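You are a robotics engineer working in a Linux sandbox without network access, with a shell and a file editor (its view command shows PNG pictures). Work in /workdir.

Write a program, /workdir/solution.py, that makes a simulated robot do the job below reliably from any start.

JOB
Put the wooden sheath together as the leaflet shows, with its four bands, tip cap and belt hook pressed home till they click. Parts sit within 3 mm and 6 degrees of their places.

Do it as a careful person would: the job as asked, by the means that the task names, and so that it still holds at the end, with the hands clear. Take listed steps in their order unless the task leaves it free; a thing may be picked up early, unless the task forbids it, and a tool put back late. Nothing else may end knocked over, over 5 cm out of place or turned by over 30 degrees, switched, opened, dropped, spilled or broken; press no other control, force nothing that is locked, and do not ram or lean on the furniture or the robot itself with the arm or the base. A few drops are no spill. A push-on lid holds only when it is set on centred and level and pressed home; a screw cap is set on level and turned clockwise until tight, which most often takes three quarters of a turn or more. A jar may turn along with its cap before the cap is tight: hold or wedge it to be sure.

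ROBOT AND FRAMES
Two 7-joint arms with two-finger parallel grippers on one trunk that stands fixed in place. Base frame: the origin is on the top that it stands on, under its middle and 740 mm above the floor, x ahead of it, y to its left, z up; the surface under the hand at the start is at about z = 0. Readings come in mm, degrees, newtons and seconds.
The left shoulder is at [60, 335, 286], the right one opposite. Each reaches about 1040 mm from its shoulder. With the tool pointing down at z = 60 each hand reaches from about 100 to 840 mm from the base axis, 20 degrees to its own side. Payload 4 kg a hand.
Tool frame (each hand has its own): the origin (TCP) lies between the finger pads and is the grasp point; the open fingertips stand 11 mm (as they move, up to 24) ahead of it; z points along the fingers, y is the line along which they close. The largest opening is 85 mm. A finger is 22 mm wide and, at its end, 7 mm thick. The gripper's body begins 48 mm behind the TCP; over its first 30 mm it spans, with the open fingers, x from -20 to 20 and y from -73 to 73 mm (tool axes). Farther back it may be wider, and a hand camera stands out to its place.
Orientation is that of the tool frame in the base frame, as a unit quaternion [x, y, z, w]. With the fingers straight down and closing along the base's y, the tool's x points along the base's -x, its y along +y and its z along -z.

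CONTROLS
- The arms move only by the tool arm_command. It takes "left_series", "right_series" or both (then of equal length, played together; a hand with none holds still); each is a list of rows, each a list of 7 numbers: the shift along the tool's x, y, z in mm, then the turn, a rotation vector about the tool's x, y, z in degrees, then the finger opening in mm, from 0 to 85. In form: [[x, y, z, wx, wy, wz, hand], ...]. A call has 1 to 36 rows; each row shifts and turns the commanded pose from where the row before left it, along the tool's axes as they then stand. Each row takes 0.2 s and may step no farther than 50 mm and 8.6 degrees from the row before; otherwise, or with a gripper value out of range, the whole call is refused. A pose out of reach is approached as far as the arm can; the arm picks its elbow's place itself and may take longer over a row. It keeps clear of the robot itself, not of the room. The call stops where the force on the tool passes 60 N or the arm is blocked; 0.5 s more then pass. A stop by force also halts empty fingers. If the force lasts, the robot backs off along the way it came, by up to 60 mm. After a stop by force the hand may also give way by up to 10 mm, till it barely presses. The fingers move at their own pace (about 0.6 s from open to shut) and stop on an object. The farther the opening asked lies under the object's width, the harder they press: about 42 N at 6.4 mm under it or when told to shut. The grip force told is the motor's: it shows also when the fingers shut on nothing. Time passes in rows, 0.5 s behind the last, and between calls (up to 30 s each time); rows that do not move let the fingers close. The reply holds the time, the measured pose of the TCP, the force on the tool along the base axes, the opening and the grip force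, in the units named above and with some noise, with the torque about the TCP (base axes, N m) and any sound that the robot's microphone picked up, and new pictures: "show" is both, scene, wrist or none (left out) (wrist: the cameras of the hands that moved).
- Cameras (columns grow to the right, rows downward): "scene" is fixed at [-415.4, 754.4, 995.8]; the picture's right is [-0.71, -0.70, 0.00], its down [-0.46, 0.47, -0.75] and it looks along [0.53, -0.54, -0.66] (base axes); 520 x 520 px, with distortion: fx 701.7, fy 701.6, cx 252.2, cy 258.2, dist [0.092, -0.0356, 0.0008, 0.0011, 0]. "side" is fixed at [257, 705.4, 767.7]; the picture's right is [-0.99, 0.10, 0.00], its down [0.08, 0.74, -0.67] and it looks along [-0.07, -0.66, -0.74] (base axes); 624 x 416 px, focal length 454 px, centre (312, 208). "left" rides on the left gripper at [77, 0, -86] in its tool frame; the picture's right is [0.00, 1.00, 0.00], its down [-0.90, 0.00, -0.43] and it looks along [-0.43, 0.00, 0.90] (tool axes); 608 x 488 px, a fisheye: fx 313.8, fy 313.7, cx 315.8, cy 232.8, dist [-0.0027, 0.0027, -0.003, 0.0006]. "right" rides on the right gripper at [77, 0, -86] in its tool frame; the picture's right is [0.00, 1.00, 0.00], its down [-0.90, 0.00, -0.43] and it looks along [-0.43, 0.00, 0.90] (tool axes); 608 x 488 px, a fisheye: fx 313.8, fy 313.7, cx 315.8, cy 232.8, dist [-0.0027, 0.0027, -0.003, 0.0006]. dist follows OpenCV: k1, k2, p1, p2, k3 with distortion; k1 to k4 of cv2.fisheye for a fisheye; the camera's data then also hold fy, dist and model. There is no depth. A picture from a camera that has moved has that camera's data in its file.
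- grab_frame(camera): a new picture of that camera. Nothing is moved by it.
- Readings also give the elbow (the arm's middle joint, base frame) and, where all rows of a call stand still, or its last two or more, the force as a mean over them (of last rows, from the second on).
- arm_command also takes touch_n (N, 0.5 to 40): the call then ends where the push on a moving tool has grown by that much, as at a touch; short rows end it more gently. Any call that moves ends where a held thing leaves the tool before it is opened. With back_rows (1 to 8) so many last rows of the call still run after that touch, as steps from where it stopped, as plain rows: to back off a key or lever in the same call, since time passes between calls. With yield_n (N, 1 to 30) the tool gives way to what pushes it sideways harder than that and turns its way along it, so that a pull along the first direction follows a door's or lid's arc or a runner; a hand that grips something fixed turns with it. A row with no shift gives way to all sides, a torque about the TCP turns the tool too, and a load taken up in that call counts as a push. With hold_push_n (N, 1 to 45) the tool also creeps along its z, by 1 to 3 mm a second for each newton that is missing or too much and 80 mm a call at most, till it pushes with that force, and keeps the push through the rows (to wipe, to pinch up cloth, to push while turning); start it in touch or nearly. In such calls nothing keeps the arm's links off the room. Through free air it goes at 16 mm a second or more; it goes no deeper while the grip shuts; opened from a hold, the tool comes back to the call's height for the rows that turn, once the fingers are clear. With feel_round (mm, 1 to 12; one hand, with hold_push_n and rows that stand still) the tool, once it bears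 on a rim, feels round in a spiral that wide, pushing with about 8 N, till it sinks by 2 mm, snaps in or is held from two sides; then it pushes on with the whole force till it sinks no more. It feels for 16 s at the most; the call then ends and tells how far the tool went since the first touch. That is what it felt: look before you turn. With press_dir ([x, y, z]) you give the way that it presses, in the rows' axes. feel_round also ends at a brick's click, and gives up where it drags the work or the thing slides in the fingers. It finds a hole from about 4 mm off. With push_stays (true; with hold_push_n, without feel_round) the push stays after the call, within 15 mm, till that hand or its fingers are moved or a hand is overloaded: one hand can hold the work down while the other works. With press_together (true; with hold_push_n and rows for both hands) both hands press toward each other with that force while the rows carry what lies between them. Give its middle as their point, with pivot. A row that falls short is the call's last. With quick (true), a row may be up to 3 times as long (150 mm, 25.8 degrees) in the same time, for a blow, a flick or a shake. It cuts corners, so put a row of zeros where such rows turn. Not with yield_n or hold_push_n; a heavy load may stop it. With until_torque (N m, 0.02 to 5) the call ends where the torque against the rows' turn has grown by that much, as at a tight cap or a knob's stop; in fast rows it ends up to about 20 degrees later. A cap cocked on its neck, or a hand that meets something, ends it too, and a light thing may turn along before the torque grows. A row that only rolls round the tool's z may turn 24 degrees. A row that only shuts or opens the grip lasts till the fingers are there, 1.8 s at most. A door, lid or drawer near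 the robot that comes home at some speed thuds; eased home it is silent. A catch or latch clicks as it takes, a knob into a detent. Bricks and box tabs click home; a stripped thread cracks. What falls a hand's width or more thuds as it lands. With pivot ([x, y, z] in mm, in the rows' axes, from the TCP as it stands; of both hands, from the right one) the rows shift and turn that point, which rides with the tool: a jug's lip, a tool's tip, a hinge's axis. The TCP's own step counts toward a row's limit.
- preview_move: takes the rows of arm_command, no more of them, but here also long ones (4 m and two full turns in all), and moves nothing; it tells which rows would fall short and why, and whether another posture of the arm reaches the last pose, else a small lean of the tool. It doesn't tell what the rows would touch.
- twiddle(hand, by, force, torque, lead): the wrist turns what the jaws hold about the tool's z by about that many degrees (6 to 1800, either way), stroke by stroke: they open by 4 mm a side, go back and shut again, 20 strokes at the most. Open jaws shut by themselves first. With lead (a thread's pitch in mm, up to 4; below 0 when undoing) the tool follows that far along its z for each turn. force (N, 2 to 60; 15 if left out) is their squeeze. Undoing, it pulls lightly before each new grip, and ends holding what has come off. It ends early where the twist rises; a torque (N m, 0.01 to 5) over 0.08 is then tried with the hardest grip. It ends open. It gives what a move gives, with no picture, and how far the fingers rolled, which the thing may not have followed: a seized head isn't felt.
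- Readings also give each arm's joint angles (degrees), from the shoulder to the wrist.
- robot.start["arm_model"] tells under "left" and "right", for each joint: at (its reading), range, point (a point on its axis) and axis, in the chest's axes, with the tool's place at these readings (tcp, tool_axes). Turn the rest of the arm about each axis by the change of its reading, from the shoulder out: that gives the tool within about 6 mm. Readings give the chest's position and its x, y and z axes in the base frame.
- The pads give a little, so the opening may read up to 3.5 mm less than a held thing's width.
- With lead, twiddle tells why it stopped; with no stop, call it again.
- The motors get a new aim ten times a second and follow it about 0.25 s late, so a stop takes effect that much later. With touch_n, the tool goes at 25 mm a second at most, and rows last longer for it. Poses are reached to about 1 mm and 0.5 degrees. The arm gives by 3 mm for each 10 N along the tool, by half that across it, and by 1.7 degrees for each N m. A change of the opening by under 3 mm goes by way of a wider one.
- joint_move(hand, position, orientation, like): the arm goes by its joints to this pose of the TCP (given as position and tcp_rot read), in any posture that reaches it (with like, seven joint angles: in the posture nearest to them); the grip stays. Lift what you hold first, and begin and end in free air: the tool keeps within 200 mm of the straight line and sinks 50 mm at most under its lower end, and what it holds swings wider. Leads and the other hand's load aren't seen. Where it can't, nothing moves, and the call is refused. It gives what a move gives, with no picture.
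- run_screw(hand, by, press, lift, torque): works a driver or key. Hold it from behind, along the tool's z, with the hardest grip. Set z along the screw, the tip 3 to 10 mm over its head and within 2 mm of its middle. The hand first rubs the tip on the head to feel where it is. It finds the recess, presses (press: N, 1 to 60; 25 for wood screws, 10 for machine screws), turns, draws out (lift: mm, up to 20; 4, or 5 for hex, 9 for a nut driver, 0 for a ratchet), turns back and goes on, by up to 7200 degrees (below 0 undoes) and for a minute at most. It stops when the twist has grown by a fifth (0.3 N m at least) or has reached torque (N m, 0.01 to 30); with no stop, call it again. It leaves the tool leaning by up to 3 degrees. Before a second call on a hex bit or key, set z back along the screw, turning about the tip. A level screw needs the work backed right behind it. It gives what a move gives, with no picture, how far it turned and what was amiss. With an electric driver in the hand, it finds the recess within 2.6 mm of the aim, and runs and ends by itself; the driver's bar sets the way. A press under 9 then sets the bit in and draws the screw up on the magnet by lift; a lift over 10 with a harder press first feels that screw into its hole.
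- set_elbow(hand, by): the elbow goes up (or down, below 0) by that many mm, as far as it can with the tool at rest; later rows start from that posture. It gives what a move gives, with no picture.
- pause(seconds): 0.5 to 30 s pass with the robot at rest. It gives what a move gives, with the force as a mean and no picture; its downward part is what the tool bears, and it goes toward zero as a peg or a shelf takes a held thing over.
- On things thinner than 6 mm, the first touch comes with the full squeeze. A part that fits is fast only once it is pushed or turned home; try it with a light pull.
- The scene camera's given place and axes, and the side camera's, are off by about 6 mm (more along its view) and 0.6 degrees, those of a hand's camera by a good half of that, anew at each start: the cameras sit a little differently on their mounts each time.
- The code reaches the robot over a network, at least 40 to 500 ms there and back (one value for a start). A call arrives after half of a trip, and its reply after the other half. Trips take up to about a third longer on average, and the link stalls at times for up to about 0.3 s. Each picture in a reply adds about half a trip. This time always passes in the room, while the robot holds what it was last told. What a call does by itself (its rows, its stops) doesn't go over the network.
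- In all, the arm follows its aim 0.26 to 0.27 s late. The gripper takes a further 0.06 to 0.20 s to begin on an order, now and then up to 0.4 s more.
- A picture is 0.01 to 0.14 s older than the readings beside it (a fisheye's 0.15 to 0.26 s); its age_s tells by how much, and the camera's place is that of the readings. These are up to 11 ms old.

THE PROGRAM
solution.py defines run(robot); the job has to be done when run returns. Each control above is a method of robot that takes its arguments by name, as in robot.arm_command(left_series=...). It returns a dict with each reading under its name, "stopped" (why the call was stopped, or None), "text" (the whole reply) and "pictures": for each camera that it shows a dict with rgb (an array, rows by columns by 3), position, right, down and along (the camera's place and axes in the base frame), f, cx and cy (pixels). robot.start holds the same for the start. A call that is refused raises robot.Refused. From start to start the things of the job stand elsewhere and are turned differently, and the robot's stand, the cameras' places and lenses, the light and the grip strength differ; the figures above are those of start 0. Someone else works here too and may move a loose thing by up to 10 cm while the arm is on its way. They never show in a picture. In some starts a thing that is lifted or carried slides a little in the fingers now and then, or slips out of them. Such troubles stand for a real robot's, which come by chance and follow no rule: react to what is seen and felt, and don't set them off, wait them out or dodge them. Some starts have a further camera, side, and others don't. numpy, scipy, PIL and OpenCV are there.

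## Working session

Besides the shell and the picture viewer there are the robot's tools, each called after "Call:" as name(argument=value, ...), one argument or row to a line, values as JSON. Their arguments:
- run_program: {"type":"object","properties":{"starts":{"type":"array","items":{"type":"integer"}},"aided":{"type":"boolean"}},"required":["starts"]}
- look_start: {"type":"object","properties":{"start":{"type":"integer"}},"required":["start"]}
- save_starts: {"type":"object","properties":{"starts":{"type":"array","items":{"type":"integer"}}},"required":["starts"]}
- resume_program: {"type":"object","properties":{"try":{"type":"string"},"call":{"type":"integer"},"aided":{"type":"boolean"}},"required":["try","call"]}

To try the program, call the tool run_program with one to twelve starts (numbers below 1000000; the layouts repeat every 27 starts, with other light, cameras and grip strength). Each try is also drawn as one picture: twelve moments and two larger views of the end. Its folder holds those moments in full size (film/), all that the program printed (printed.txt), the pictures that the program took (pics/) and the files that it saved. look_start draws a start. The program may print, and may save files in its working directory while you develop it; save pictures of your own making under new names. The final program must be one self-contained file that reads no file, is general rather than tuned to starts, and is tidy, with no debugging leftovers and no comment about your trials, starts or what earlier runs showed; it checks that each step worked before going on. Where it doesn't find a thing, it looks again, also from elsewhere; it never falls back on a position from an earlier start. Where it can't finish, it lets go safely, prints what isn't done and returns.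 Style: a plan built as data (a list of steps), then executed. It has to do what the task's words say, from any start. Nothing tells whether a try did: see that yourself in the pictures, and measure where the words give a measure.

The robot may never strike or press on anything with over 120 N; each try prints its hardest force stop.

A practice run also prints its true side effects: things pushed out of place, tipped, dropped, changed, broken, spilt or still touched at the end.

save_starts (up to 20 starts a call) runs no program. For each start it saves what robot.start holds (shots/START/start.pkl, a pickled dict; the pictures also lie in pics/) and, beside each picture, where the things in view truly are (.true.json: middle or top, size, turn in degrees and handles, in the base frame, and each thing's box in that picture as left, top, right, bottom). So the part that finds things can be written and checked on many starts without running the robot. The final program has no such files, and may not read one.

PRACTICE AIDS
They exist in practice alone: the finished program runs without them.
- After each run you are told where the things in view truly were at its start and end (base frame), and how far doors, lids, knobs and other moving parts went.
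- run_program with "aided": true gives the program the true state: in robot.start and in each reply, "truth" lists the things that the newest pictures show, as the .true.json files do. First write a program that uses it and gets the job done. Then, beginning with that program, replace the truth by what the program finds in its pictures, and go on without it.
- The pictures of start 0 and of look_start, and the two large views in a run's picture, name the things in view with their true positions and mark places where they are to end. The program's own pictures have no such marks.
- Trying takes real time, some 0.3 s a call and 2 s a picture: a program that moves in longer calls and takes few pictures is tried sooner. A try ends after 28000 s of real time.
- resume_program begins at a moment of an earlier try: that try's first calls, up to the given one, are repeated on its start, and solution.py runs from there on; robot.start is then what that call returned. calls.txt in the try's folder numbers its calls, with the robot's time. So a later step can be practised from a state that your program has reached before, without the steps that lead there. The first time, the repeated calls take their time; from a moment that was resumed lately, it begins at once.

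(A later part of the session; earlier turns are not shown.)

```bash
cd /workdir && cat src/75_joining.py src/80_banding.py
```

```text
# ---------------------------------------------------------------- pegs, front and hook: what goes in from above

PEG_SEATS = [shift(x, y, 12) for x, y in HOLES]
FRONT_SEAT = shift(z=BACK_HEIGHT)
HOOK_SEAT = shift(SLOT_X, 0, BACK_HEIGHT + SLOT_Z)


def sink(bench, hand, seat, depth, force):
    """Lower the held part into its seat on the body; where it lands on a rim, try a little aside, and at last feel round."""
    tool = bench.body.pose @ seat @ inverse(hand.load.seat)

    def is_in():
        if not hand.has_load():
            raise Trouble(f"the {hand.load.shape.name} slipped out of the fingers")
        return hand.tool[2, 3] - tool[2, 3] < 2.5

    if hand.move(shift(z=depth + 4) @ tool, 8, touch_n=4):
        raise Trouble(f"the {hand.load.shape.name} met something over its place")
    for aside in [(0, 0), *circle(1.0, 5)[[0, 2, 4, 1, 3]], (0, 0)]:
        hand.rise(max(tool[2, 3] + depth + 2 - hand.tool[2, 3], 0), 2)
        hand.settle(shift(*aside, depth + 2) @ tool, 0.35)
        hand.rise(-depth - 3, 1.5, touch_n=force / 2)
        if is_in():
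            return
    down = [float(value) for value in -hand.tool[2, :3]]
    bench.rig.play({hand: hand.tool[None]}, still=2, hold_push_n=force, feel_round=4, press_dir=down)
    if not is_in():
        hand.rise(depth + 6, 5)
        raise Trouble(f"the {hand.load.shape.name} did not go in")


def bring_over(bench, thing, seats, aside=0.0):
    """Fetch a part, bring it over the easiest of some seats and look at it and the body from there; gives grasp and seat."""
    locate(bench, bench.body, thing)
    end = fetch(bench, thing, ends_at(bench, thing, [bench.body.pose @ seat for seat in seats]))
    on_body = inverse(bench.body.pose) @ end.pose
    tools = [bench.body.pose @ shift(y=side * aside) @ on_body @ inverse(thing.seat) for side in (1, -1)]
    if not aside or not bench.go(end.hand, shift(z=HOVER) @ tools[1]):
        bench.hover(end.hand, tools[0])
    view = end.hand.picture()
    look_in_hand(bench, end.hand, [view])
    confirm(bench, bench.body, view)
    return end, on_body


def free_holes(bench):
    taken = [peg.seat[:3, 3] for peg in bench.pegs if peg.carrier is bench.body]
    return [seat for seat in PEG_SEATS if all(norm(seat[:3, 3] - place) > 5 for place in taken)]


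def count_pegs(bench):
    """Look slantwise at the back, so that a peg's dark top shows beside its hole, and note which holes have one."""
    view, body = look_at_body(bench, 30), bench.body
    tops = placed(body.pose @ np.array(PEG_SEATS), prism(circle(1.2, 6), 6.5, 6.5))
    for seat, top, dark in zip(PEG_SEATS, tops, view.sample(view.share("dark"), tops).mean(1)):
        there = [peg for peg in bench.pegs if not peg.lost and norm(peg.middle - top.mean(0)) < 10]
        if there and dark < 0.25 and view.shows(top).all():
            there[0].lose()
        elif not there and dark > 0.7 and (lost := missing(bench.pegs)):
            lost[0].carrier, lost[0].seat, lost[0].lost = body, seat, False


def set_peg(bench):
    """Put one more peg in: first those that stand about on the back, last those that lie or have to be looked for."""
    peg = min((peg for peg in bench.pegs if peg.carrier is not bench.body), key=lambda peg: (peg.lost, peg.lost or -peg.middle[2]))
    if peg.lost:
        count_pegs(bench)
    if peg.carrier is bench.body:
        return
    end, seat = bring_over(bench, peg, free_holes(bench))
    sink(bench, end.hand, seat, 7, 8)
    let_go(end.hand, end.opening, bench.body)
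    peg.seat = seat
    end.hand.rise(HOVER, 12)


def set_front(bench):
    count_pegs(bench)
    if free_holes(bench):
        raise Trouble("a peg does not stand in its hole")
    end, seat = bring_over(bench, bench.front, [FRONT_SEAT], aside=65)
    end.hand.move(shift(z=HOVER) @ bench.body.pose @ seat @ inverse(bench.front.seat), 15)
    sink(bench, end.hand, seat, 9, 8)
    let_go(end.hand, end.opening, bench.body)
    end.hand.rise(HOVER, 12)
    bench.body.shape = SHEATH
    bench.things = [thing for thing in bench.things if thing.carrier is not bench.body]
    confirm(bench, bench.body, end.hand.picture())


def press_down(hand, force):
    """Press down gently with up to this force and ease off again."""
    hand.rise(-12, 0.7, touch_n=force)
    hand.rise(max(hand.reading("force")[2], 0) / 3, 0.7)


def set_hook(bench):
    end, seat = bring_over(bench, bench.hook, [HOOK_SEAT])
    hand, hook, clicks = end.hand, bench.hook, bench.rig.clicks
    sink(bench, hand, seat, 9, 8)
    if bench.rig.clicks == clicks:
        press_down(hand, 10)
    let_go(hand, end.opening, bench.body)
    hook.seat = seat
    hook.clicked = hook.home = bench.rig.clicks > clicks
    hand.rise(HOVER, 12)


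def press_hook(bench):
    """Press on the hook's back with the shut fingers."""
    look_over(bench)
    hook, room = bench.hook, bench.room()
    if hook.carrier is not bench.body:
        return
    tools = np.array([grip_pose(placed(hook.pose, (0, 0, 19)), yaw, lean, 0) for yaw in YAWS for lean in (0, -15, 15)])
    costs = np.array([grasp_costs(bench, room, hand, tools, 0)[0] + 3 * (1 + tools[:, 2, 2]) for hand in bench.hands])
    side, i = np.unravel_index(costs.argmin(), costs.shape)
    hand = bench.hands[side]
    hand.opening = 0.0
    bench.hover(hand, tools[i])
    confirm(bench, bench.body, hand.picture())
    hand.settle(shift(z=2) @ tools[i], 0.7, 10)
    clicks = bench.rig.clicks
    press_down(hand, 12 if hook.clicked else 20)
    hand.rise(HOVER, 12)
    hook.clicked = hook.home = hook.clicked or bench.rig.clicks > clicks
    if not hook.home:
        hook.ride(None)
        raise Trouble("the belt hook did not click home")
# ---------------------------------------------------------------- bands and cap: one hand holds the sheath, the other slides them on

TIP_X, TIP_Z = 335.0, 9.9
# For each part: where its origin is when it is home (x, z), how far its leading edge is ahead of that, and where the sheath is held.
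BRASS_SEATS = {BANDS[0]: (77.5, 14.2, 7.5, 42), BANDS[1]: (142.5, 13.3, 7.5, 106), BANDS[2]: (207.5, 12.4, 7.5, 166),
               BANDS[3]: (267.5, 11.5, 7.5, 166), CAP: (315.0, 10.6, 0.0, 166)}
BALANCED_X = 106        # held nearer to the mouth than this, the sheath tips in the fingers
WAITING_X = 180.0       # where the first band is left while the sheath is taken anew by its mouth
LIFTS = 14.0, 45.0


def holder_hold(x):
    """The hand leans toward the mouth, away from the other one."""
    return Hold(low_corner(x, 1.5, 0, WORK_LEAN, wood_width(x)), wood_width(x))


def stand_costs(bench, room, holder, poses):
    """What it costs to work on the sheath at each of some poses, with this hand holding it and the arms not crossed."""
    needs = [(holder, holder_hold(x).pose, wood_width(x)) for x in (42, 106, 166)]
    places = [(shape, x, z + 1.5) for shape, (x, z, _, _) in BRASS_SEATS.items()] + [(BANDS[0], TIP_X + 25, TIP_Z + LIFTS[1])]
    needs += [(holder.other, shift(x, 0, z) @ HOLDS[shape][0].pose, HOLDS[shape][0].width) for shape, x, z in places]
    askew = np.abs(wrap(heading(poses) + 90 * holder.side))
    costs = np.where(askew < 50, askew / 100 + np.abs(wrap(heading(poses) - heading(bench.body.pose))) / 150, np.inf)
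    for hand, tool, _ in needs:
        able = np.flatnonzero(np.isfinite(costs))
        costs[able[~room.in_reach(hand.side, poses[able] @ tool) | (wrist_of(poses[able] @ tool)[:, 0] < 180)]] = np.inf
    able = np.flatnonzero(np.isfinite(costs))
    costs[able[room.gap(placed(poses[able], thinned(SHEATH.skin, 12))) < -2]] = np.inf
    for hand, tool, width in needs:
        able = np.flatnonzero(np.isfinite(costs))
        costs[able] += grasp_costs(bench, room, hand, poses[able] @ tool, width)[0] / 3
    return costs + norm(placed(poses, SHEATH.middle[None])[:, 0] - bench.body.middle) / 500


def find_holder(bench):
    """The hand that is to hold the sheath; where the two hands cannot work well on it as it lies, it is first carried elsewhere."""
    body = bench.body
    for _ in range(3):
        locate(bench, body)
        room, holder = bench.room(body), bench.hands[int(heading(body.pose) > 0)]
        here = stand_costs(bench, room, holder, body.pose[None])[0]
        if np.isfinite(here) and bench.stand_chosen:
            return holder
        spots, yaws = table_grid((460, 0), 260, 20).reshape(-1, 3), np.arange(-180, 180, 10)
        poses = np.array([shift(*spot) for spot in spots])[:, None] @ np.array([turn(z=yaw) @ SHEATH.rests[0] for yaw in yaws])
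        poses = poses.reshape(-1, 4, 4)
        costs = np.min([stand_costs(bench, room, hand, poses) for hand in bench.hands], 0)
        bench.stand_chosen = True
        if np.isinf(min(here, costs.min())):
            break
        if here > costs.min() + 0.8:
            carry(bench, body, [poses[i] for i in np.argsort(costs)[:8] if costs[i] < costs.min() + 0.3])
    raise Trouble("no place was found where both hands can work on the sheath")


def grasp_at(bench, hand, thing, hold):
    """The grasp of a thing where it lies on the table, be it the sheath or a part on it."""
    costs, openings = grasp_costs(bench, bench.room(bench.body), hand, (thing.pose @ hold.pose)[None], hold.width)
    return Grasp(hand, hold, thing.pose, openings[0], costs[0])


def place_on_sheath(bench, part):
    return (inverse(bench.body.pose) @ part.pose)[:3, 3]


def slide(bench, worker, x, z, y=0.0, **how):
    """Move the held part to a place on the sheath; tells whether it was stopped."""
    return worker.move(bench.body.pose @ shift(x, y, z) @ inverse(worker.load.seat), **how)


def check_loads(bench):
    if not all(hand.has_load() for hand in bench.hands):
        raise Trouble("something slipped out of the fingers")


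def slide_along(bench, worker, x, z):
    """Slide the held part along the sheath; where it catches on an edge, back off and try a little to the side."""
    part = worker.load
    way = np.sign(x - place_on_sheath(bench, part)[0])
    for dy, dz in ((0, 0), (0, 1), (1, 0.5), (-1, 0.5), (0, -1), (0, 2), (2, 0), (-2, 0), (0, -2), (0, 3.5), (0, -3.5)):
        if dy or dz:
            slide(bench, worker, place_on_sheath(bench, part)[0] - 4 * way, z + dz, dy, step=2)
        stopped = slide(bench, worker, x, z + dz, dy, step=5, touch_n=5)
        check_loads(bench)
        if not stopped or (x - place_on_sheath(bench, part)[0]) * way < 1:
            return
    raise Trouble(f"the {part.shape.name} is stuck on the sheath")


def shove(bench, worker, force):
    """Push the held part toward the mouth till it resists with this force, or pull if that is below 0; tells whether it resisted."""
    worker.ease()
    way = -np.sign(force) * bench.body.pose[:3, 0]
    stopped = worker.move(shift(*(1.3 * abs(force) + (10 if force > 0 else 3)) * way) @ worker.tool, 0.8, touch_n=abs(force))
    check_loads(bench)
    return bool(stopped)


def push_home(bench, worker):
    """Press the held part against its seat till it clicks, and let go of it; one that has clicked before need only stand a light pull."""
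    part, rig, clicks = worker.load, bench.rig, bench.rig.clicks
    x, z, _, _ = BRASS_SEATS[part.shape]
    if place_on_sheath(bench, part)[0] > x + 5:
        slide_along(bench, worker, x + 4, z)
    for force in (6, 9):
        if rig.clicks == clicks:
            shove(bench, worker, force)
        if rig.clicks > clicks or (part.clicked and shove(bench, worker, -3)):
            let_go(worker, worker.width + 12, bench.body)
            part.seat, part.clicked, part.home = shift(x, 0, z), True, True
            return


def on_sheath(bench, part, margin=10.0):
    if part not in bench.brass:
        return False
    x, y, z = place_on_sheath(bench, part)
    return 60 < x < TIP_X - margin and abs(y) < 10 and abs(z - 12) < 10


def lay_down(bench):
    """Lower the sheath gently to where it lay, together with the part that a hand may hold on it, and draw both hands clear."""
    body, hands = bench.body, [hand for hand in bench.hands if hand.load is bench.body or on_sheath(bench, hand.load)]
    floor = 1.8 if any(hand.load is not body for hand in hands) else rest_height(bench, body)
    back = np.clip((body.carrier.grasp.pose - body.pose)[:2, 3], -10, 10)
    for aside, stop, step in ((back, floor + 4, 6.0), ((0, 0), floor - 1, 0.7)):
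        gripped_at = placed(inverse(body.pose), body.carrier.tool[:3, 3])[0]
        move = np.r_[aside, min(stop - placed(body.pose, (gripped_at, 0, 0))[2], -0.01)]
        steps = np.linspace(0, move, int(np.ceil(norm(move) / step)) + 1)[1:]
        if bench.rig.play({hand: np.array([shift(*each) @ hand.tool for each in steps]) for hand in hands}, touch_n=7):
            break
    body.ride(None)
    for hand in sorted(hands, key=lambda hand: hand.load is body):
        if (part := hand.load) is body:
            let_go(hand, hand.width + 12)
        else:
            let_go(hand, hand.width + 12, body)
            part.seat = shift(max(part.seat[0, 3], BRASS_SEATS[part.shape][0]), 0, BRASS_SEATS[part.shape][1])
    body.pose = shift(*body.pose[:2, 3], floor) @ turn(z=heading(body.pose))
    rise_together(bench, [hand for hand in bench.hands if hand in hands or not hand.load], HOVER, 12)


def rise_together(bench, hands, by, step):
    heights = np.linspace(0, by, int(np.ceil(by / step)) + 1)[1:]
    bench.rig.play({hand: np.array([shift(z=z) @ hand.tool for z in heights]) for hand in hands}, still=1)


def thread(bench, part):
    """Bring a band or the cap over the tip of the lifted sheath, and home if the holding hand leaves room for that."""
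    body = bench.body
    locate(bench, part)
    holder = find_holder(bench)
    worker, hold = holder.other, HOLDS[part.shape][0]
    x, z, lead, held_at = BRASS_SEATS[part.shape]
    ends = [Grasp(hand, each, part.pose, cost=0.0 if (hand, each) == (worker, hold) else np.inf)
            for hand, each in itertools.product(bench.hands, HOLDS[part.shape])]
    fetch(bench, part, ends)
    before_tip = shift(TIP_X + lead + 12, 0, TIP_Z)
    bench.hover(worker, shift(z=LIFTS[1]) @ body.pose @ before_tip @ hold.pose)
    room = bench.room(body)
    low = shift(z=LIFTS[0]) @ body.pose @ before_tip
    clear = room.gap(placed(low, part.shape.skin)) > 3 and min(room.hand_gaps(low @ hold.pose, hold.width, hold.width)) > 3
    take(bench, body, grasp_at(bench, holder, body, holder_hold(max(held_at, BALANCED_X))))
    lift(holder, LIFTS[0] if clear else LIFTS[1])
    if worker.move(body.pose @ before_tip @ inverse(part.seat), 10, still=1, touch_n=5):
        raise Trouble(f"the {part.shape.name} met something before the tip")
    views = [holder.picture(), worker.picture()]
    look_in_hand(bench, holder, views)
    look_in_hand(bench, worker, views[1:])
    worker.settle(body.pose @ shift(TIP_X + lead + 4, 0, TIP_Z) @ inverse(part.seat), step=5)
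    slide_along(bench, worker, TIP_X + lead - 6, TIP_Z)
    if lead:
        slide_along(bench, worker, TIP_X + lead - 16, z + 0.3)
    if held_at < BALANCED_X:
        slide_along(bench, worker, WAITING_X, z + 0.3)
    else:
        push_home(bench, worker)
    lay_down(bench)


def take_both(bench, part, held_at, height):
    """Take hold of the sheath and of a part that is on it, and lift them; gives the hand that has the part."""
    body, holder = bench.body, find_holder(bench)
    worker, hold = holder.other, HOLDS[part.shape][0]
    look_over(bench)
    if part.carrier is not body:
        raise Trouble(f"the {part.shape.name} is not on the sheath")
    take(bench, body, grasp_at(bench, holder, body, holder_hold(held_at)))
    worker.grasp = grasp_at(bench, worker, part, hold)
    worker.opening = worker.grasp.opening
    bench.hover(worker, worker.grasp.tool)
    close_on(bench, worker, part, hold)
    part.ride(worker)
    worker.load, worker.gripped = part, worker.width
    rise_together(bench, bench.hands, height, min(height / 2, 6))
    check_loads(bench)
    return worker


def press(bench, part):
    """Press home a part that is on the sheath; one that will not click is taken off again."""
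    x, z, _, held_at = BRASS_SEATS[part.shape]
    worker = take_both(bench, part, held_at, 1.5)
    push_home(bench, worker)
    if not part.home:
        slide_along(bench, worker, max(x + 4, WAITING_X), z)
    lay_down(bench)
    if not part.home:
        take_off(bench, part)


def take_off(bench, part):
    """A part fits only one way round, which does not show; so put it aside, to be threaded the next way."""
    _, z, lead, held_at = BRASS_SEATS[part.shape]
    worker = take_both(bench, part, max(held_at, BALANCED_X), LIFTS[1])
    slide_along(bench, worker, TIP_X + lead + 15, z)
    lay_down(bench)
    stow(bench, worker)
    part.pose = part.pose @ part.shape.looks[-1 - part.turnings % 2]
    part.clicked, part.turnings = False, part.turnings + 1


def brass_along(view, pose, xs):
    """How much the sheath's top looks like brass at some places along it: yellow, or striped by reflections."""
    heights = np.interp(xs, (77, 325), (29.5, 22))
    strip = placed(pose, [np.c_[xs, np.full(len(xs), y), heights] for y in range(-8, 9, 2)])
    tones = np.array([view.sample(np.ascontiguousarray(tone), strip).mean(0) for tone in view.tones])
    stripes = ramp(norm(np.gradient(tones, xs, axis=1).T), 0.03, 0.07)
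    return np.maximum(stripes, view.sample(view.share("brass"), strip).mean(0))


def look_over(bench):
    """Find where along the sheath each brass part is, and whether the hook stands in its slot."""
    body, view, xs = bench.body, look_at_body(bench), np.arange(50, 400, 0.5)
    brass = brass_along(view, body.pose, xs)
    for part in [part for part in bench.brass[::-1] if part.carrier is body]:
        (x, z, lead, _), half = BRASS_SEATS[part.shape], round(np.ptp(part.shape.points[:, 0])) + 1
        match = np.convolve(brass, np.r_[np.full(6, -1 / 12), np.full(2 * half + 1, 0.5 / half), np.full(6, -1 / 12)], "same")
        places = xs - part.shape.middle[0]
        best = np.where((places > x - 4) & (places - lead < TIP_X), match, 0).argmax()
        brass[max(best - half, 0):] = 0
        part.seat, part.home = shift(places[best], 0, z), part.home and places[best] < x + 3.5
        if match[best] < 0.25:
            part.lose()
    if bench.hook.carrier is body:
        right, high = (likeness(view, HOOK, shift(z=z) @ bench.hook.pose, 1)[0] for z in (0, 8))
        if right < max(high, 0.3):
            bench.hook.lose()
```

```bash
cd /workdir && cat src/90_plan.py dev/trace.py dev/x3.py; grep -c OK /tmp/m1.txt /tmp/m2.txt; grep -h FAIL /tmp/m1.txt /tmp/m2.txt | cut -c1-260
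```

```text
# ---------------------------------------------------------------- the plan

MOST_TRIES = 10     # of one step


@dataclass
class Step:
    name: str
    done: callable
    action: callable
    tries: int = 0


def inspect(bench):
    look_over(bench)
    bench.inspected = all(part.home for part in (*bench.brass, bench.hook))


def make_plan(bench):
    """The leaflet's steps in their order, each with the test that tells whether it is done."""
    def pegs_in():
        return sum(peg.carrier is bench.body for peg in bench.pegs)

    plan = [Step("look the table over", lambda: bench.surveyed, survey)]
    plan += [Step(f"put peg {count} in", lambda count=count: pegs_in() >= count, set_peg) for count in (1, 2, 3, 4)]
    plan += [Step("lay the front on the pegs", lambda: bench.body.shape is SHEATH, set_front)]
    for part in bench.brass:
        plan += [Step(f"slide {part.shape.name} on", lambda part=part: part.carrier is bench.body, functools.partial(thread, part=part)),
                 Step(f"press {part.shape.name} home", lambda part=part: part.home, functools.partial(press, part=part))]
    return plan + [Step("put the belt hook in", lambda: bench.hook.carrier is bench.body, set_hook),
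                   Step("press the belt hook home", lambda: bench.hook.home, press_hook),
                   Step("check the finished sheath", lambda: bench.inspected, inspect)]


def note_drops(bench):
    """Account for what has slipped out of the fingers."""
    for hand in bench.hands:
        if hand.load:
            hand.grip(0.0)
        if hand.load and not hand.has_load():
            thing, hand.load = hand.load, None
            if on_sheath(bench, thing):
                thing.ride(bench.body)
            elif thing is bench.body and on_sheath(bench, hand.other.load):
                thing.ride(hand.other)
            else:
                thing.lose()


def set_aside(bench, hand):
    """Put the held thing back where it was taken from, or failing that down where it is."""
    try:
        put_down(bench, hand.grasp)
    except Trouble:
        thing = hand.load
        hand.rise(-max(placed(thing.pose, thing.shape.points)[:, 2].min(), 0), 5, touch_n=4)
        let_go(hand, min(hand.width + 14, WIDE_OPEN))
        thing.lose()
        hand.rise(HOVER, 12)


def free_hands(bench):
    """After trouble: leave on the table whatever the hands hold, and draw them clear."""
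    note_drops(bench)
    for hand in bench.hands:
        if not hand.load:
            hand.grip(hand.opening or min(hand.width + 14, WIDE_OPEN))
            hand.rise(max(70 - hand.tool[2, 3], 0), 12)
        elif on_sheath(bench, hand.load, -25) and not on_sheath(bench, hand.load):
            hand.move(shift(*35 * bench.body.pose[:3, 0]) @ hand.tool, 5, touch_n=10)
    if any(on_sheath(bench, hand.load) for hand in bench.hands):
        lay_down(bench)
    for hand in sorted(bench.hands, key=lambda hand: hand.load is not bench.body):
        if hand.load:
            set_aside(bench, hand)


def start_afresh(bench):
    """Trust no place any more, and look the table over again."""
    for thing in bench.known():
        if not thing.carrier:
            thing.lost = True
    bench.surveyed = bench.stand_chosen = False


def heed_pops(bench, pops):
    """A pop means that some part has come loose, so the parts are pressed again till a click has made up for it."""
    clicked = [part for part in (*bench.brass, bench.hook) if part.clicked]
    all_fast = bench.rig.clicks - bench.rig.pops == len(clicked)
    for part in clicked:
        part.home = all_fast or (part.home and bench.rig.pops == pops)
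    bench.inspected &= bench.rig.pops == pops


def attempt(bench, name, action):
    """Tells whether an action went through without trouble."""
    try:
        action(bench)
    except Exception as trouble:
        print(f"{name}: {trouble}")
        return False
    return True


def recover(bench, failures):
    """Get ready to try a step again, after so many failures in a row."""
    if not attempt(bench, "free the hands", free_hands):
        attempt(bench, "free the hands", free_hands)
    if bench.blocked and not attempt(bench, "make room", make_room):
        attempt(bench, "free the hands", free_hands)
    bench.blocked = None
    if failures % 3 == 0:
        start_afresh(bench)


def run(robot):
    bench, failures = Bench(robot), 0
    plan = make_plan(bench)
    while (step := next((step for step in plan if not step.done()), None)) and step.tries < MOST_TRIES:
        step.tries, pops = step.tries + 1, bench.rig.pops
        failures = 0 if attempt(bench, step.name, step.action) else failures + 1
        if failures:
            recover(bench, failures)
        heed_pops(bench, pops)
    for hand in bench.hands:
        hand.rise(max(150 - hand.tool[2, 3], 0))
    left = [step.name for step in plan if not step.done()]
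    print("Not done: " + ", ".join(left) if left else "The sheath is put together.")
import pickle as _pk, time as _tm, os as _os, sys as _sys
from PIL import Image as _Im
np.set_printoptions(suppress=True, linewidth=200, precision=1, floatmode='fixed')
_LOG = open('trace.txt', 'w'); _N = [0]; _V = [0]; _B = [None]; _FITS = []; _RESUME = None; _PICS = {}; _HEARD = []; _VIEWS = []
_T = [0]; _CAP = [6, 1700]
class _Stop(BaseException): pass
def _log(*a, **k): print(*a, file=_LOG, flush=True, **k)
class _Rec:
    def __init__(s, r): s.r = r; s.start = r.start; s.Refused = r.Refused
    def __getattr__(s, n):
        f = getattr(s.r, n)
        def g(**kw):
            out = f(**kw); _N[0] += 1
            if n == 'arm_command':
                how = {k: v for k, v in kw.items() if 'series' not in k}
                extra = [l.replace('the force on the tool changed by as much as was asked', 'force').replace('stopped in ', '').split('; the commanded')[0][:200] for l in out['text'].split('\n') if not l.startswith(('left_', 'right_', 'chest', 'time', 'left joints', 'right joints')) and 'joints allow' not in l]
                for h in ('left', 'right'):
                    if h + '_series' in kw and (how or extra or _V[0]):
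                        _log('     ', _N[0], h[0], np.array(out[h + '_position']), 'F', np.array(out.get(h + '_mean force', out[h + '_force'])), 'T', (100 * np.array(out[h + '_ft_torque'])).round().astype(int), 'w', out[h + '_gripper_width'], 'touch' * ('touch_n' in how), extra or '')
            elif n == 'preview_move' and 'short' in out['text']: _log('      preview', out['text'][:150].replace('\n', ' '))
            if n == 'grab_frame': _PICS[id(out['pictures'][kw['camera']]['rgb'])] = _N[0]
            _HEARD.extend(f'{w.strip()}@{_N[0]}' for w in re.findall(r'heard:(.*)', out['text']))
            if out.get('truth'): s.truth = out['truth']
            return out
        return g
def _wrap(name, tell=lambda *a, **k: ''):
    f = globals()[name]
    def g(*a, **k):
        _log(f'  {name} @{_N[0]}', tell(*a, **k)); return f(*a, **k)
    globals()[name] = g
def _g(g): return f'{g.hand.name} lean {np.degrees(np.arcsin(-g.tool[2, 0])):.0f} w{g.hold.width:.0f} open {g.opening:.0f} cost {g.cost:.1f} at {g.tool[:3, 3]} yaw {to_stance(g.tool)[3]:.0f}'
_wrap('take', lambda b, t, g: t.shape.name + ' ' + _g(g)); _wrap('put_down', lambda b, g: _g(g)); _wrap('sink'); _wrap('free_hands'); _wrap('start_afresh'); _wrap('press_down'); _wrap('lay_down'); _wrap('take_off'); _wrap('stow'); _wrap('push_home'); _wrap('take_stock', lambda b, v: [t.shape.name for t in missing(b.things)])
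_wrap('shove', lambda b, w, f: f'{f} from {place_on_sheath(b, w.load)}'); _wrap('slide_along', lambda b, w, x, z: f'{place_on_sheath(b, w.load)} -> {x} {z}')
_settle = Hand.settle
def _s(h, goal, *a, **k):
    n = _N[0]; _settle(h, goal, *a, **k); _log(f'      settle x{_N[0] - n}', h.tool[:3, 3] - goal[:3, 3], to_six(h.tool @ inverse(goal))[3:])
Hand.settle = _s
_push = push_home
def push_home(*a):
    _V[0] = 1
    try: return _push(*a)
    finally: _V[0] = 0
_fit = fit
def fit(shape, pose, views, *a, **k):
    out = _fit(shape, pose, views, *a, **k); who = _sys._getframe(1).f_code.co_name
    if who not in ('recognise', 'find_leaflet', '<listcomp>'):
        ax = k.get('axes', pose); d = ax[:3, :3].T @ (placed(out[0], shape.middle) - placed(pose, shape.middle)); r = ax[:3, :3].T @ to_six(out[0] @ inverse(pose))[3:]
        _log(f'    fit#{len(_FITS)} {who} {shape.name} support {out[1]:.2f} d', d, r, 'at', placed(out[0], shape.middle), f'{heading(out[0]):.2f}', end=' ')
        T = getattr(_B[0].rig.robot, 'truth', None)
        if T:
            t = min(T, key=lambda t: norm(np.array(t['centre']) - placed(out[0], shape.middle))); _log('T', np.array(t['centre']).astype(int), int(t['yaw']), t['tilt'], end='')
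        _log()
        _FITS.append(dict(who=who, shape=shape.name, before=pose, after=out[0], support=out[1], others=[(o.shape.name, o.pose) for o in k.get('others', ())], axes=ax,
                          views=[dict(id=id(v), rgb=v.rgb, focal=v.focal, centre=v.centre, fisheye=v.fisheye, bends=v.bends, pose=v.pose, tool=v.tool, opening=v.opening) for v in views[:2]]))
    return out
_recognise = recognise
def recognise(views, shape, near, floor, others, *a):
    out = _recognise(views, shape, near, floor, others, *a)
    if shape in (PEG, HOOK): _log(f'    recognise {shape.name} @{_N[0]}', near, f'{out[0]:.2f}', placed(out[1], shape.middle), f'yaw {heading(out[1]):.0f} up {out[1][2, 2]:.0f}')
    return out
_visit = visit
def visit(bench, views, spots, shapes, floor, count):
    out = _visit(bench, views, spots, shapes, floor, count)
    if len(shapes) > 1:
        for r in out: _log('    found', np.array([100 * s for s, _ in r]).round().astype(int), placed(r[0][1], shapes[0].middle))
    return out
_picture = Hand.picture
def _p(h):
    v = _picture(h); _VIEWS.append((_N[0], h.name, v.tool, v.opening, h.mount)); return v
Hand.picture = _p
_calibrate = calibrate
def calibrate(h, *a):
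    m = h.mount; g = _calibrate(h, *a); _log('    calibrate', h.name, len(a[0]), g, h.mount[:3, 3] - m[:3, 3], to_six(h.mount @ inverse(m))[3:] * 10); return g
_likeness = likeness
def likeness(view, shape, pose, *a):
    out = _likeness(view, shape, pose, *a); who = _sys._getframe(2).f_code.co_name
    if who == 'look_over' and shape is HOOK: _log(f'      likeness {shape.name} {out[0]:.2f}')
    return out
_look_over = look_over
def look_over(b):
    _look_over(b); _log('    seats', np.array([p.seat[0, 3] - BRASS_SEATS[p.shape][0] for p in b.brass if p.carrier is b.body]))
_count_pegs = count_pegs
def count_pegs(b):
    _count_pegs(b); _log('    pegs', [p.carrier is b.body for p in b.pegs])
_SH = {s.name: s for s in (BACK, FRONT, SHEATH, PEG, CAP, HOOK, PLATE, LEAFLET, *BANDS)}
def _all(b): return [b.body, b.front, b.hook, *b.pegs, *b.brass, b.plate, b.leaflet]
def _save(b):
    A = _all(b)
    _pk.dump(dict(things=[(t.shape.name, t.seat, t.lost, t.home, A.index(t.carrier) if t.carrier in A else None, t in b.things) for t in A], mounts=[h.mount for h in b.hands], openings=[h.opening for h in b.hands], active=b.hands.index(b.active)), open(f'state_{_N[0]}.pkl', 'wb'))
def _load(b, f):
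    S = _pk.load(open(f, 'rb')); A = _all(b); _N[0] = int(f.split('_')[-1][:-4])
    for t, (n, seat, lost, home, c, _) in zip(A, S['things']): t.shape, t.seat, t.lost, t.home, t.clicked, t.carrier = _SH[n], seat, lost, home, home, None if c is None else A[c]
    b.things = [t for t, s in zip(A, S['things']) if s[-1]]; b.note_leaflet(b.leaflet.pose); b.rig.clicks = sum(t.home for t in A); b.stand_chosen = any(t.carrier is b.body for t in b.brass); b.surveyed = True; b.active = b.hands[S['active']]
    for h, m, o in zip(b.hands, S['mounts'], S['openings']): h.mount, h.opening = m, o
_make_plan = make_plan
def make_plan(bench):
    _B[0] = bench
    if _RESUME: _load(bench, _RESUME)
    plan = _make_plan(bench)
    for step in plan:
        def act(b, step=step, f=step.action):
            _log(f'== {step.name} @{_N[0]} t={b.rig.reply["time"]:.0f} cpu={_tm.process_time():.0f}')
            if b.surveyed: _save(b)
            try: f(b)
            except Exception as e:
                _log('  TROUBLE', e, f'@{_N[0]}'); _T[0] += 1
                if not isinstance(e, Trouble): import traceback; _log(traceback.format_exc())
                if _T[0] > _CAP[0]: print(step.name, e, 'ABORT'); raise _Stop
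                raise
            if b.rig.reply["time"] > _CAP[1]: print(step.name, 'ABORT by time'); raise _Stop
        step.action = act
    return plan
_run = run
def run(robot):
    if _RESUME:
        robot.start.setdefault('pictures', {})
        if not all(h in robot.start['pictures'] for h in ('left', 'right')):
            for h in ('left', 'right'): robot.start['pictures'][h] = _pk.load(open('/workdir/shots/0/start.pkl', 'rb'))['pictures'][h]
    try: _run(_Rec(robot))
    except _Stop: pass
    finally:
        import cv2 as _c
        seen = {}
        for F in _FITS:
            for v in F['views']: v['rgb'] = seen.setdefault(id(v['rgb']), _c.imencode('.png', v['rgb'])[1])
        _pk.dump(_FITS, open('fits.pkl', 'wb')); _pk.dump((_VIEWS, {h.name: h.mount for h in _B[0].hands}), open('views.pkl', 'wb')); print('cpu', round(_tm.process_time()), 'heard', ' '.join(_HEARD))
def _torque_ease(h):
    for _ in range(5):
        h.move(h.tool, still=2); T = h.reading('ft_torque'); F = h.reading('mean force')
        if norm(T) < 0.05 and norm(F) < 1.5: return
        c = h.load.middle; T = T - np.cross(c - h.tool[:3, 3], F) / 1000
        h.move(shift(*0.5 * F) @ shift(*c) @ turn(*np.clip(5 * T, -1, 1)) @ shift(*-c) @ h.tool, 1.0, still=2)
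def _snap_views(b):
    for h in b.hands: fit(h.load.shape, h.load.pose, [h.picture()], (0.5, 0.03, 0.1, 0.03, 1.0, 0.1), others=[h.other.load], axes=h.tool)
def push_home(b, w, f=push_home):
    part, rig = w.load, b.rig; clicks = rig.clicks
    f(b, w)
    if part.home or part.shape not in (BANDS[0], BANDS[3]): return
    _V[0] = 1; _log('  DIAG', to_six(inverse(b.body.pose) @ part.pose), 'holder T', w.other.reading('ft_torque') * 100, 'F', w.other.reading('force'))
    try:
        _snap_views(b)
        if shove(b, w, -3): shove(b, w, -9)
        for k, force in enumerate((9, 13, 18)):
            _torque_ease(w); shove(b, w, force)
            _log('  DIAG', to_six(inverse(b.body.pose) @ part.pose), 'holder T', w.other.reading('ft_torque') * 100, 'F', w.other.reading('force'))
            if rig.clicks > clicks: break
        else:
            _snap_views(b); rig.clicks += 1; _HEARD.append('FAKE-' + part.shape.name)
    finally: _V[0] = 0
    x, z, _, _ = BRASS_SEATS[part.shape]
    w.ease(); let_go(w, w.width + 12, b.body); part.seat, part.clicked, part.home = shift(x, 0, z), True, True
/tmp/m1.txt:75
/tmp/m2.txt:50
43 16 FAIL 9s rows 373 takes 3 0 0 0 0 0 0 0 0 0 worst 1.7 ['put peg 4 in: no way was found to move the peg', 'Not done: put peg 4 in, lay the front on the pegs, slide ban']  peg@[984, 37, 8] band 4@[296, 13, 13] peg@[924, 174, 8]
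70 16 FAIL 11s rows 371 takes 3 0 0 0 0 0 0 0 0 0 worst 0.9 ['put peg 4 in: no way was found to move the peg', 'Not done: put peg 4 in, lay the front on the pegs, slide ban']  peg@[975, 58, 8] peg@[856, 154, 8]
87 6 FAIL 6s rows 407 takes 3 0 0 0 0 0 0 0 0 0 worst 1.2 ['put peg 4 in: no way was found to move the peg', 'Not done: put peg 4 in, lay the front on the pegs, slide ban']  band 3@[288, 155, 14] peg@[739, 191, 8] back@[591, 47, 6]
88 7 FAIL 30s rows 1377 takes 4 0 1 3 2 1 0 0 0 0 worst 3.3 ['slide band 2 on: the left hand found no free way', "slide band 2 on: 'bool' object has no attribute 'cover'", 'Not done: slide band 2 on, press band 2 home, slide band 3 o']  belt hook@[207, 275, 13
90 9 FAIL 7s rows 251 takes 1 0 0 0 0 0 0 0 0 0 worst 0.4 ['put peg 2 in: no way was found to move the peg', 'Not done: put peg 2 in, put peg 3 in, put peg 4 in, lay the ']  band 2@[427, 34, 15] front@[632, -20, 9] peg@[939, -168, 8]
97 16 FAIL 6s rows 369 takes 3 0 0 0 0 0 0 0 0 0 worst 0.6 ['put peg 4 in: no way was found to move the peg', 'Not done: put peg 4 in, lay the front on the pegs, slide ban']  band 4@[390, -64, 13] band 2@[346, -1, 15] peg@[974, -34, 8]
115 7 FAIL 13s rows 584 takes 4 0 1 0 0 0 0 0 0 0 worst 3.3 ['slide band 1 on: no place was found where both hands can wor', 'Not done: slide band 1 on, press band 1 home, slide band 2 o']  tip cap@[328, -261, 12] belt hook@[364, 36, 13] band 1@[196, -284, 7]
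127 19 FAIL 7s rows 567 takes 4 0 1 0 0 0 0 0 0 0 worst 2.8 ['slide band 1 on: no place was found where both hands can wor', 'Not done: slide band 1 on, press band 1 home, slide band 2 o']  belt hook@[360, 52, 9] back@[211, 58, 6] peg@[400, 95, 8]
130 22 FAIL 57s rows 2133 takes 6 0 1 12 1 2 2 0 0 0 worst 3.4 ['slide band 4 on: no way was found to move the band 4', 'Not done: slide band 4 on, press band 4 home, slide tip cap ']  band 4@[348, -184, 21] peg@[365, 10, 3]
137 2 FAIL 37s rows 948 takes 6 1 1 0 0 0 0 0 0 0 worst 3.8 ['put peg 4 in: no way was found to move the peg', 'slide band 1 on: no place was found where both hands can wor', 'Not done: slide band 1 on, press band 1 home, slide band 2 o']  belt hook@[387, 102,
```

```bash
cd /workdir && for n in 0 15 3 9; do echo "#### $n"; awk '/== press band 1/{p=1} /== slide band 2/{p=0} p' runs/033_start$n/trace.txt | grep -v "^      [0-9]* [lr] " | head -24 | cut -c1-200; done; ls runs/033_start0 runs/033_start0/pics | head -30
```

```text
#### 0
== press band 1 home @402 t=637 cpu=71
    fit#31 confirm sheath support 0.90 d [-1.4 -0.5 -0.0] [ 0.0 -0.0  0.1] at [362.7  61.8  16.5] -88.96 T [363  63  22] -89 0
    seats [99.0]
  take @410 sheath left lean 25 w58 open 74 cost 0.3 at [353.2 181.8  25.3] yaw -89
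    fit#32 confirm sheath support 0.65 d [-0.2 -0.0 -0.0] [ 0.0 -0.0 -0.1] at [362.7  62.0  16.5] -89.08 T [363  63  22] -89 0
      settle x1 [0.1 0.2 0.4] [ 0.3 -0.3 -0.3]
      settle x1 [0.0 0.1 0.7] [ 0.2  0.0 -0.2]
      settle x1 [ 0.3 -0.3 -0.1] [-0.0 -0.2  0.1]
      settle x3 [0.3 0.3 0.3] [0.4 0.1 0.0]
  push_home @430 
  slide_along @430 [176.8   0.4  14.4] -> 81.5 14.2
  shove @431 6 from [82.4 -0.1 13.5]
  shove @434 9 from [76.2  0.1 13.0]
  DIAG [76.1  0.2 13.5  0.0 -1.3 -0.1] holder T [ 6.0 -5.0  1.0] F [-0.6  1.4  0.3]
    fit#33 _snap_views sheath support 0.35 d [ 0.3  0.0 -0.0] [ 0.0 -0.2  0.1] at [363.4  67.4  16.0] -89.00 T [364  68  21] -89 0
    fit#34 _snap_views band 1 support 0.36 d [0.1 0.0 0.0] [-0.0  0.0  0.0] at [354.7 154.7  16.1] -89.00 T [355 149  16] -90 90
  shove @438 -3 from [76.1  0.2 13.5]
  shove @440 -9 from [76.4  0.1 13.5]
  shove @443 9 from [89.9 -0.3 13.3]
  DIAG [76.4 -0.0 13.0  0.1 -1.6 -0.5] holder T [ 9.0  4.0 -3.0] F [-0.2  6.4  1.5]
  shove @455 13 from [76.0 -0.2 13.2]
  DIAG [75.5 -0.3 13.3 -0.1 -1.7 -1.8] holder T [10.0 -3.0 -4.0] F [ 0.0 -0.1  1.6]
  shove @467 18 from [76.4 -0.1 13.3]
  DIAG [75.7 -0.4 13.4  0.1 -1.7 -1.5] holder T [-3.0 12.0  0.0] F [-1.0  0.6  0.2]
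#### 15
== press band 1 home @378 t=684 cpu=46
    fit#32 confirm sheath support 0.92 d [ 0.1  0.1 -0.0] [-0.0 -0.0 -0.1] at [381.1 -20.5  16.5] -89.93 T [381 -19  22] -90 0
    seats [95.0]
  take @385 sheath left lean 25 w58 open 74 cost 0.3 at [373.7  99.6  25.3] yaw -90
    fit#33 confirm sheath support 0.49 d [ 0.2 -0.3  0.0] [-0.0 -0.0  0.1] at [380.8 -20.7  16.5] -89.87 T [381 -19  22] -90 0
      settle x2 [ 0.2 -0.1 -0.0] [-0.1  0.1  0.2]
      settle x1 [-0.2 -0.1  0.4] [ 0.2 -0.4  0.2]
      settle x1 [0.6 0.6 0.5] [ 0.1 -0.1 -0.0]
      settle x1 [ 0.4  0.5 -0.5] [ 0.1 -0.1 -0.0]
  push_home @404 
  slide_along @404 [172.8  -0.2  14.3] -> 81.5 14.2
  shove @405 6 from [81.6 -0.5 13.8]
  shove @409 9 from [75.8 -0.8 13.5]
  DIAG [75.8 -0.7 13.4  0.0 -0.7 -0.2] holder T [ 4.0 -4.0  5.0] F [-2.0  1.1  0.4]
    fit#34 _snap_views sheath support 0.29 d [-0.0  0.0 -0.0] [ 0.0 -0.1  0.1] at [380.1 -15.9  16.5] -89.76 T [381 -15  21] -90 0
    fit#35 _snap_views band 1 support 0.19 d [ 0.3 -0.0  0.0] [ 0.0  0.1 -0.0] at [371.6  72.1  16.2] -89.91 T [373  68  16] -124 90
  shove @413 -3 from [75.8 -0.7 13.4]
  shove @415 -9 from [75.9 -1.1 13.3]
  shove @420 9 from [88.9 -0.9 13.6]
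  DIAG [75.8 -0.8 13.7  0.1 -0.7 -0.2] holder T [ 5.0 -3.0  1.0] F [-0.3  1.4 -0.3]
  shove @429 13 from [75.8 -0.8 13.7]
  DIAG [74.8 -0.9 13.6 -0.2 -1.3 -1.1] holder T [7.0 5.0 2.0] F [-1.0  0.4  1.8]
  shove @441 18 from [74.8 -0.9 13.7]
  DIAG [73.4 -0.8 14.0 -0.1 -1.7 -2.0] holder T [7.0 6.0 4.0] F [-0.9 -0.3  0.5]
#### 3
== press band 1 home @310 t=465 cpu=46
    fit#28 confirm sheath support 0.90 d [-1.4 -0.6 -0.0] [-0.0 -0.0  0.1] at [378.2 161.7  16.5] -90.64 T [379 162  22] -91 0
    seats [104.0]
  take @317 sheath left lean 25 w58 open 74 cost 0.1 at [372.3 281.9  25.3] yaw -91
    fit#29 confirm sheath support 0.50 d [-0.6  0.1  0.0] [-0.0 -0.0 -0.1] at [378.4 162.2  16.5] -90.73 T [379 162  22] -91 0
      settle x1 [ 0.8 -0.5 -0.1] [ 0.2 -0.1  0.0]
      settle x1 [ 0.6  0.0 -0.1] [-0.1 -0.2  0.0]
      settle x1 [ 0.2  0.0 -0.7] [-0.1 -0.3  0.1]
      settle x2 [-0.7 -0.1 -0.3] [ 0.1  0.2 -0.2]
  push_home @336 
  slide_along @336 [182.1   0.2  14.3] -> 81.5 14.2
  shove @337 6 from [82.2  0.9 13.7]
  lay_down @341 
#### 9
== press band 1 home @416 t=616 cpu=48
    fit#29 confirm sheath support 0.94 d [-2.3  0.1 -0.0] [-0.0 -0.0  0.0] at [521.0 158.7  16.5] 99.83 T [521 158  22] 100 0
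    seats [103.5]
  take @425 sheath right lean 25 w58 open 74 cost 0.3 at [548.7  41.5  25.3] yaw 100
    fit#30 confirm sheath support 0.73 d [ 0.5  0.2 -0.0] [-0.0 -0.0 -0.1] at [520.8 159.2  16.5] 99.76 T [521 158  22] 100 0
      settle x1 [ 0.7  0.4 -0.1] [-0.1  0.1  0.1]
      settle x3 [0.6 0.2 0.7] [-0.2  0.1 -0.0]
      settle x1 [ 0.6 -0.5  0.0] [ 0.2 -0.0  0.2]
      settle x4 [ 0.5 -0.1  0.1] [-0.1  0.1 -0.2]
  push_home @450 
  slide_along @450 [179.4   0.4  14.7] -> 81.5 14.2
  shove @451 6 from [84.4  1.0 13.3]
  lay_down @454 
runs/033_start0:
calls.txt
film
film.png
fits.pkl
pics
printed.txt
solution.py
state_1019.pkl
state_1107.pkl
state_140.pkl
state_160.pkl
state_181.pkl
state_209.pkl
state_230.pkl
state_297.pkl
state_339.pkl
state_402.pkl
state_479.pkl
state_512.pkl
state_540.pkl
state_605.pkl
state_618.pkl
state_698.pkl
state_920.pkl
trace.txt
views.pkl

runs/033_start0/pics:
000_left.json
```

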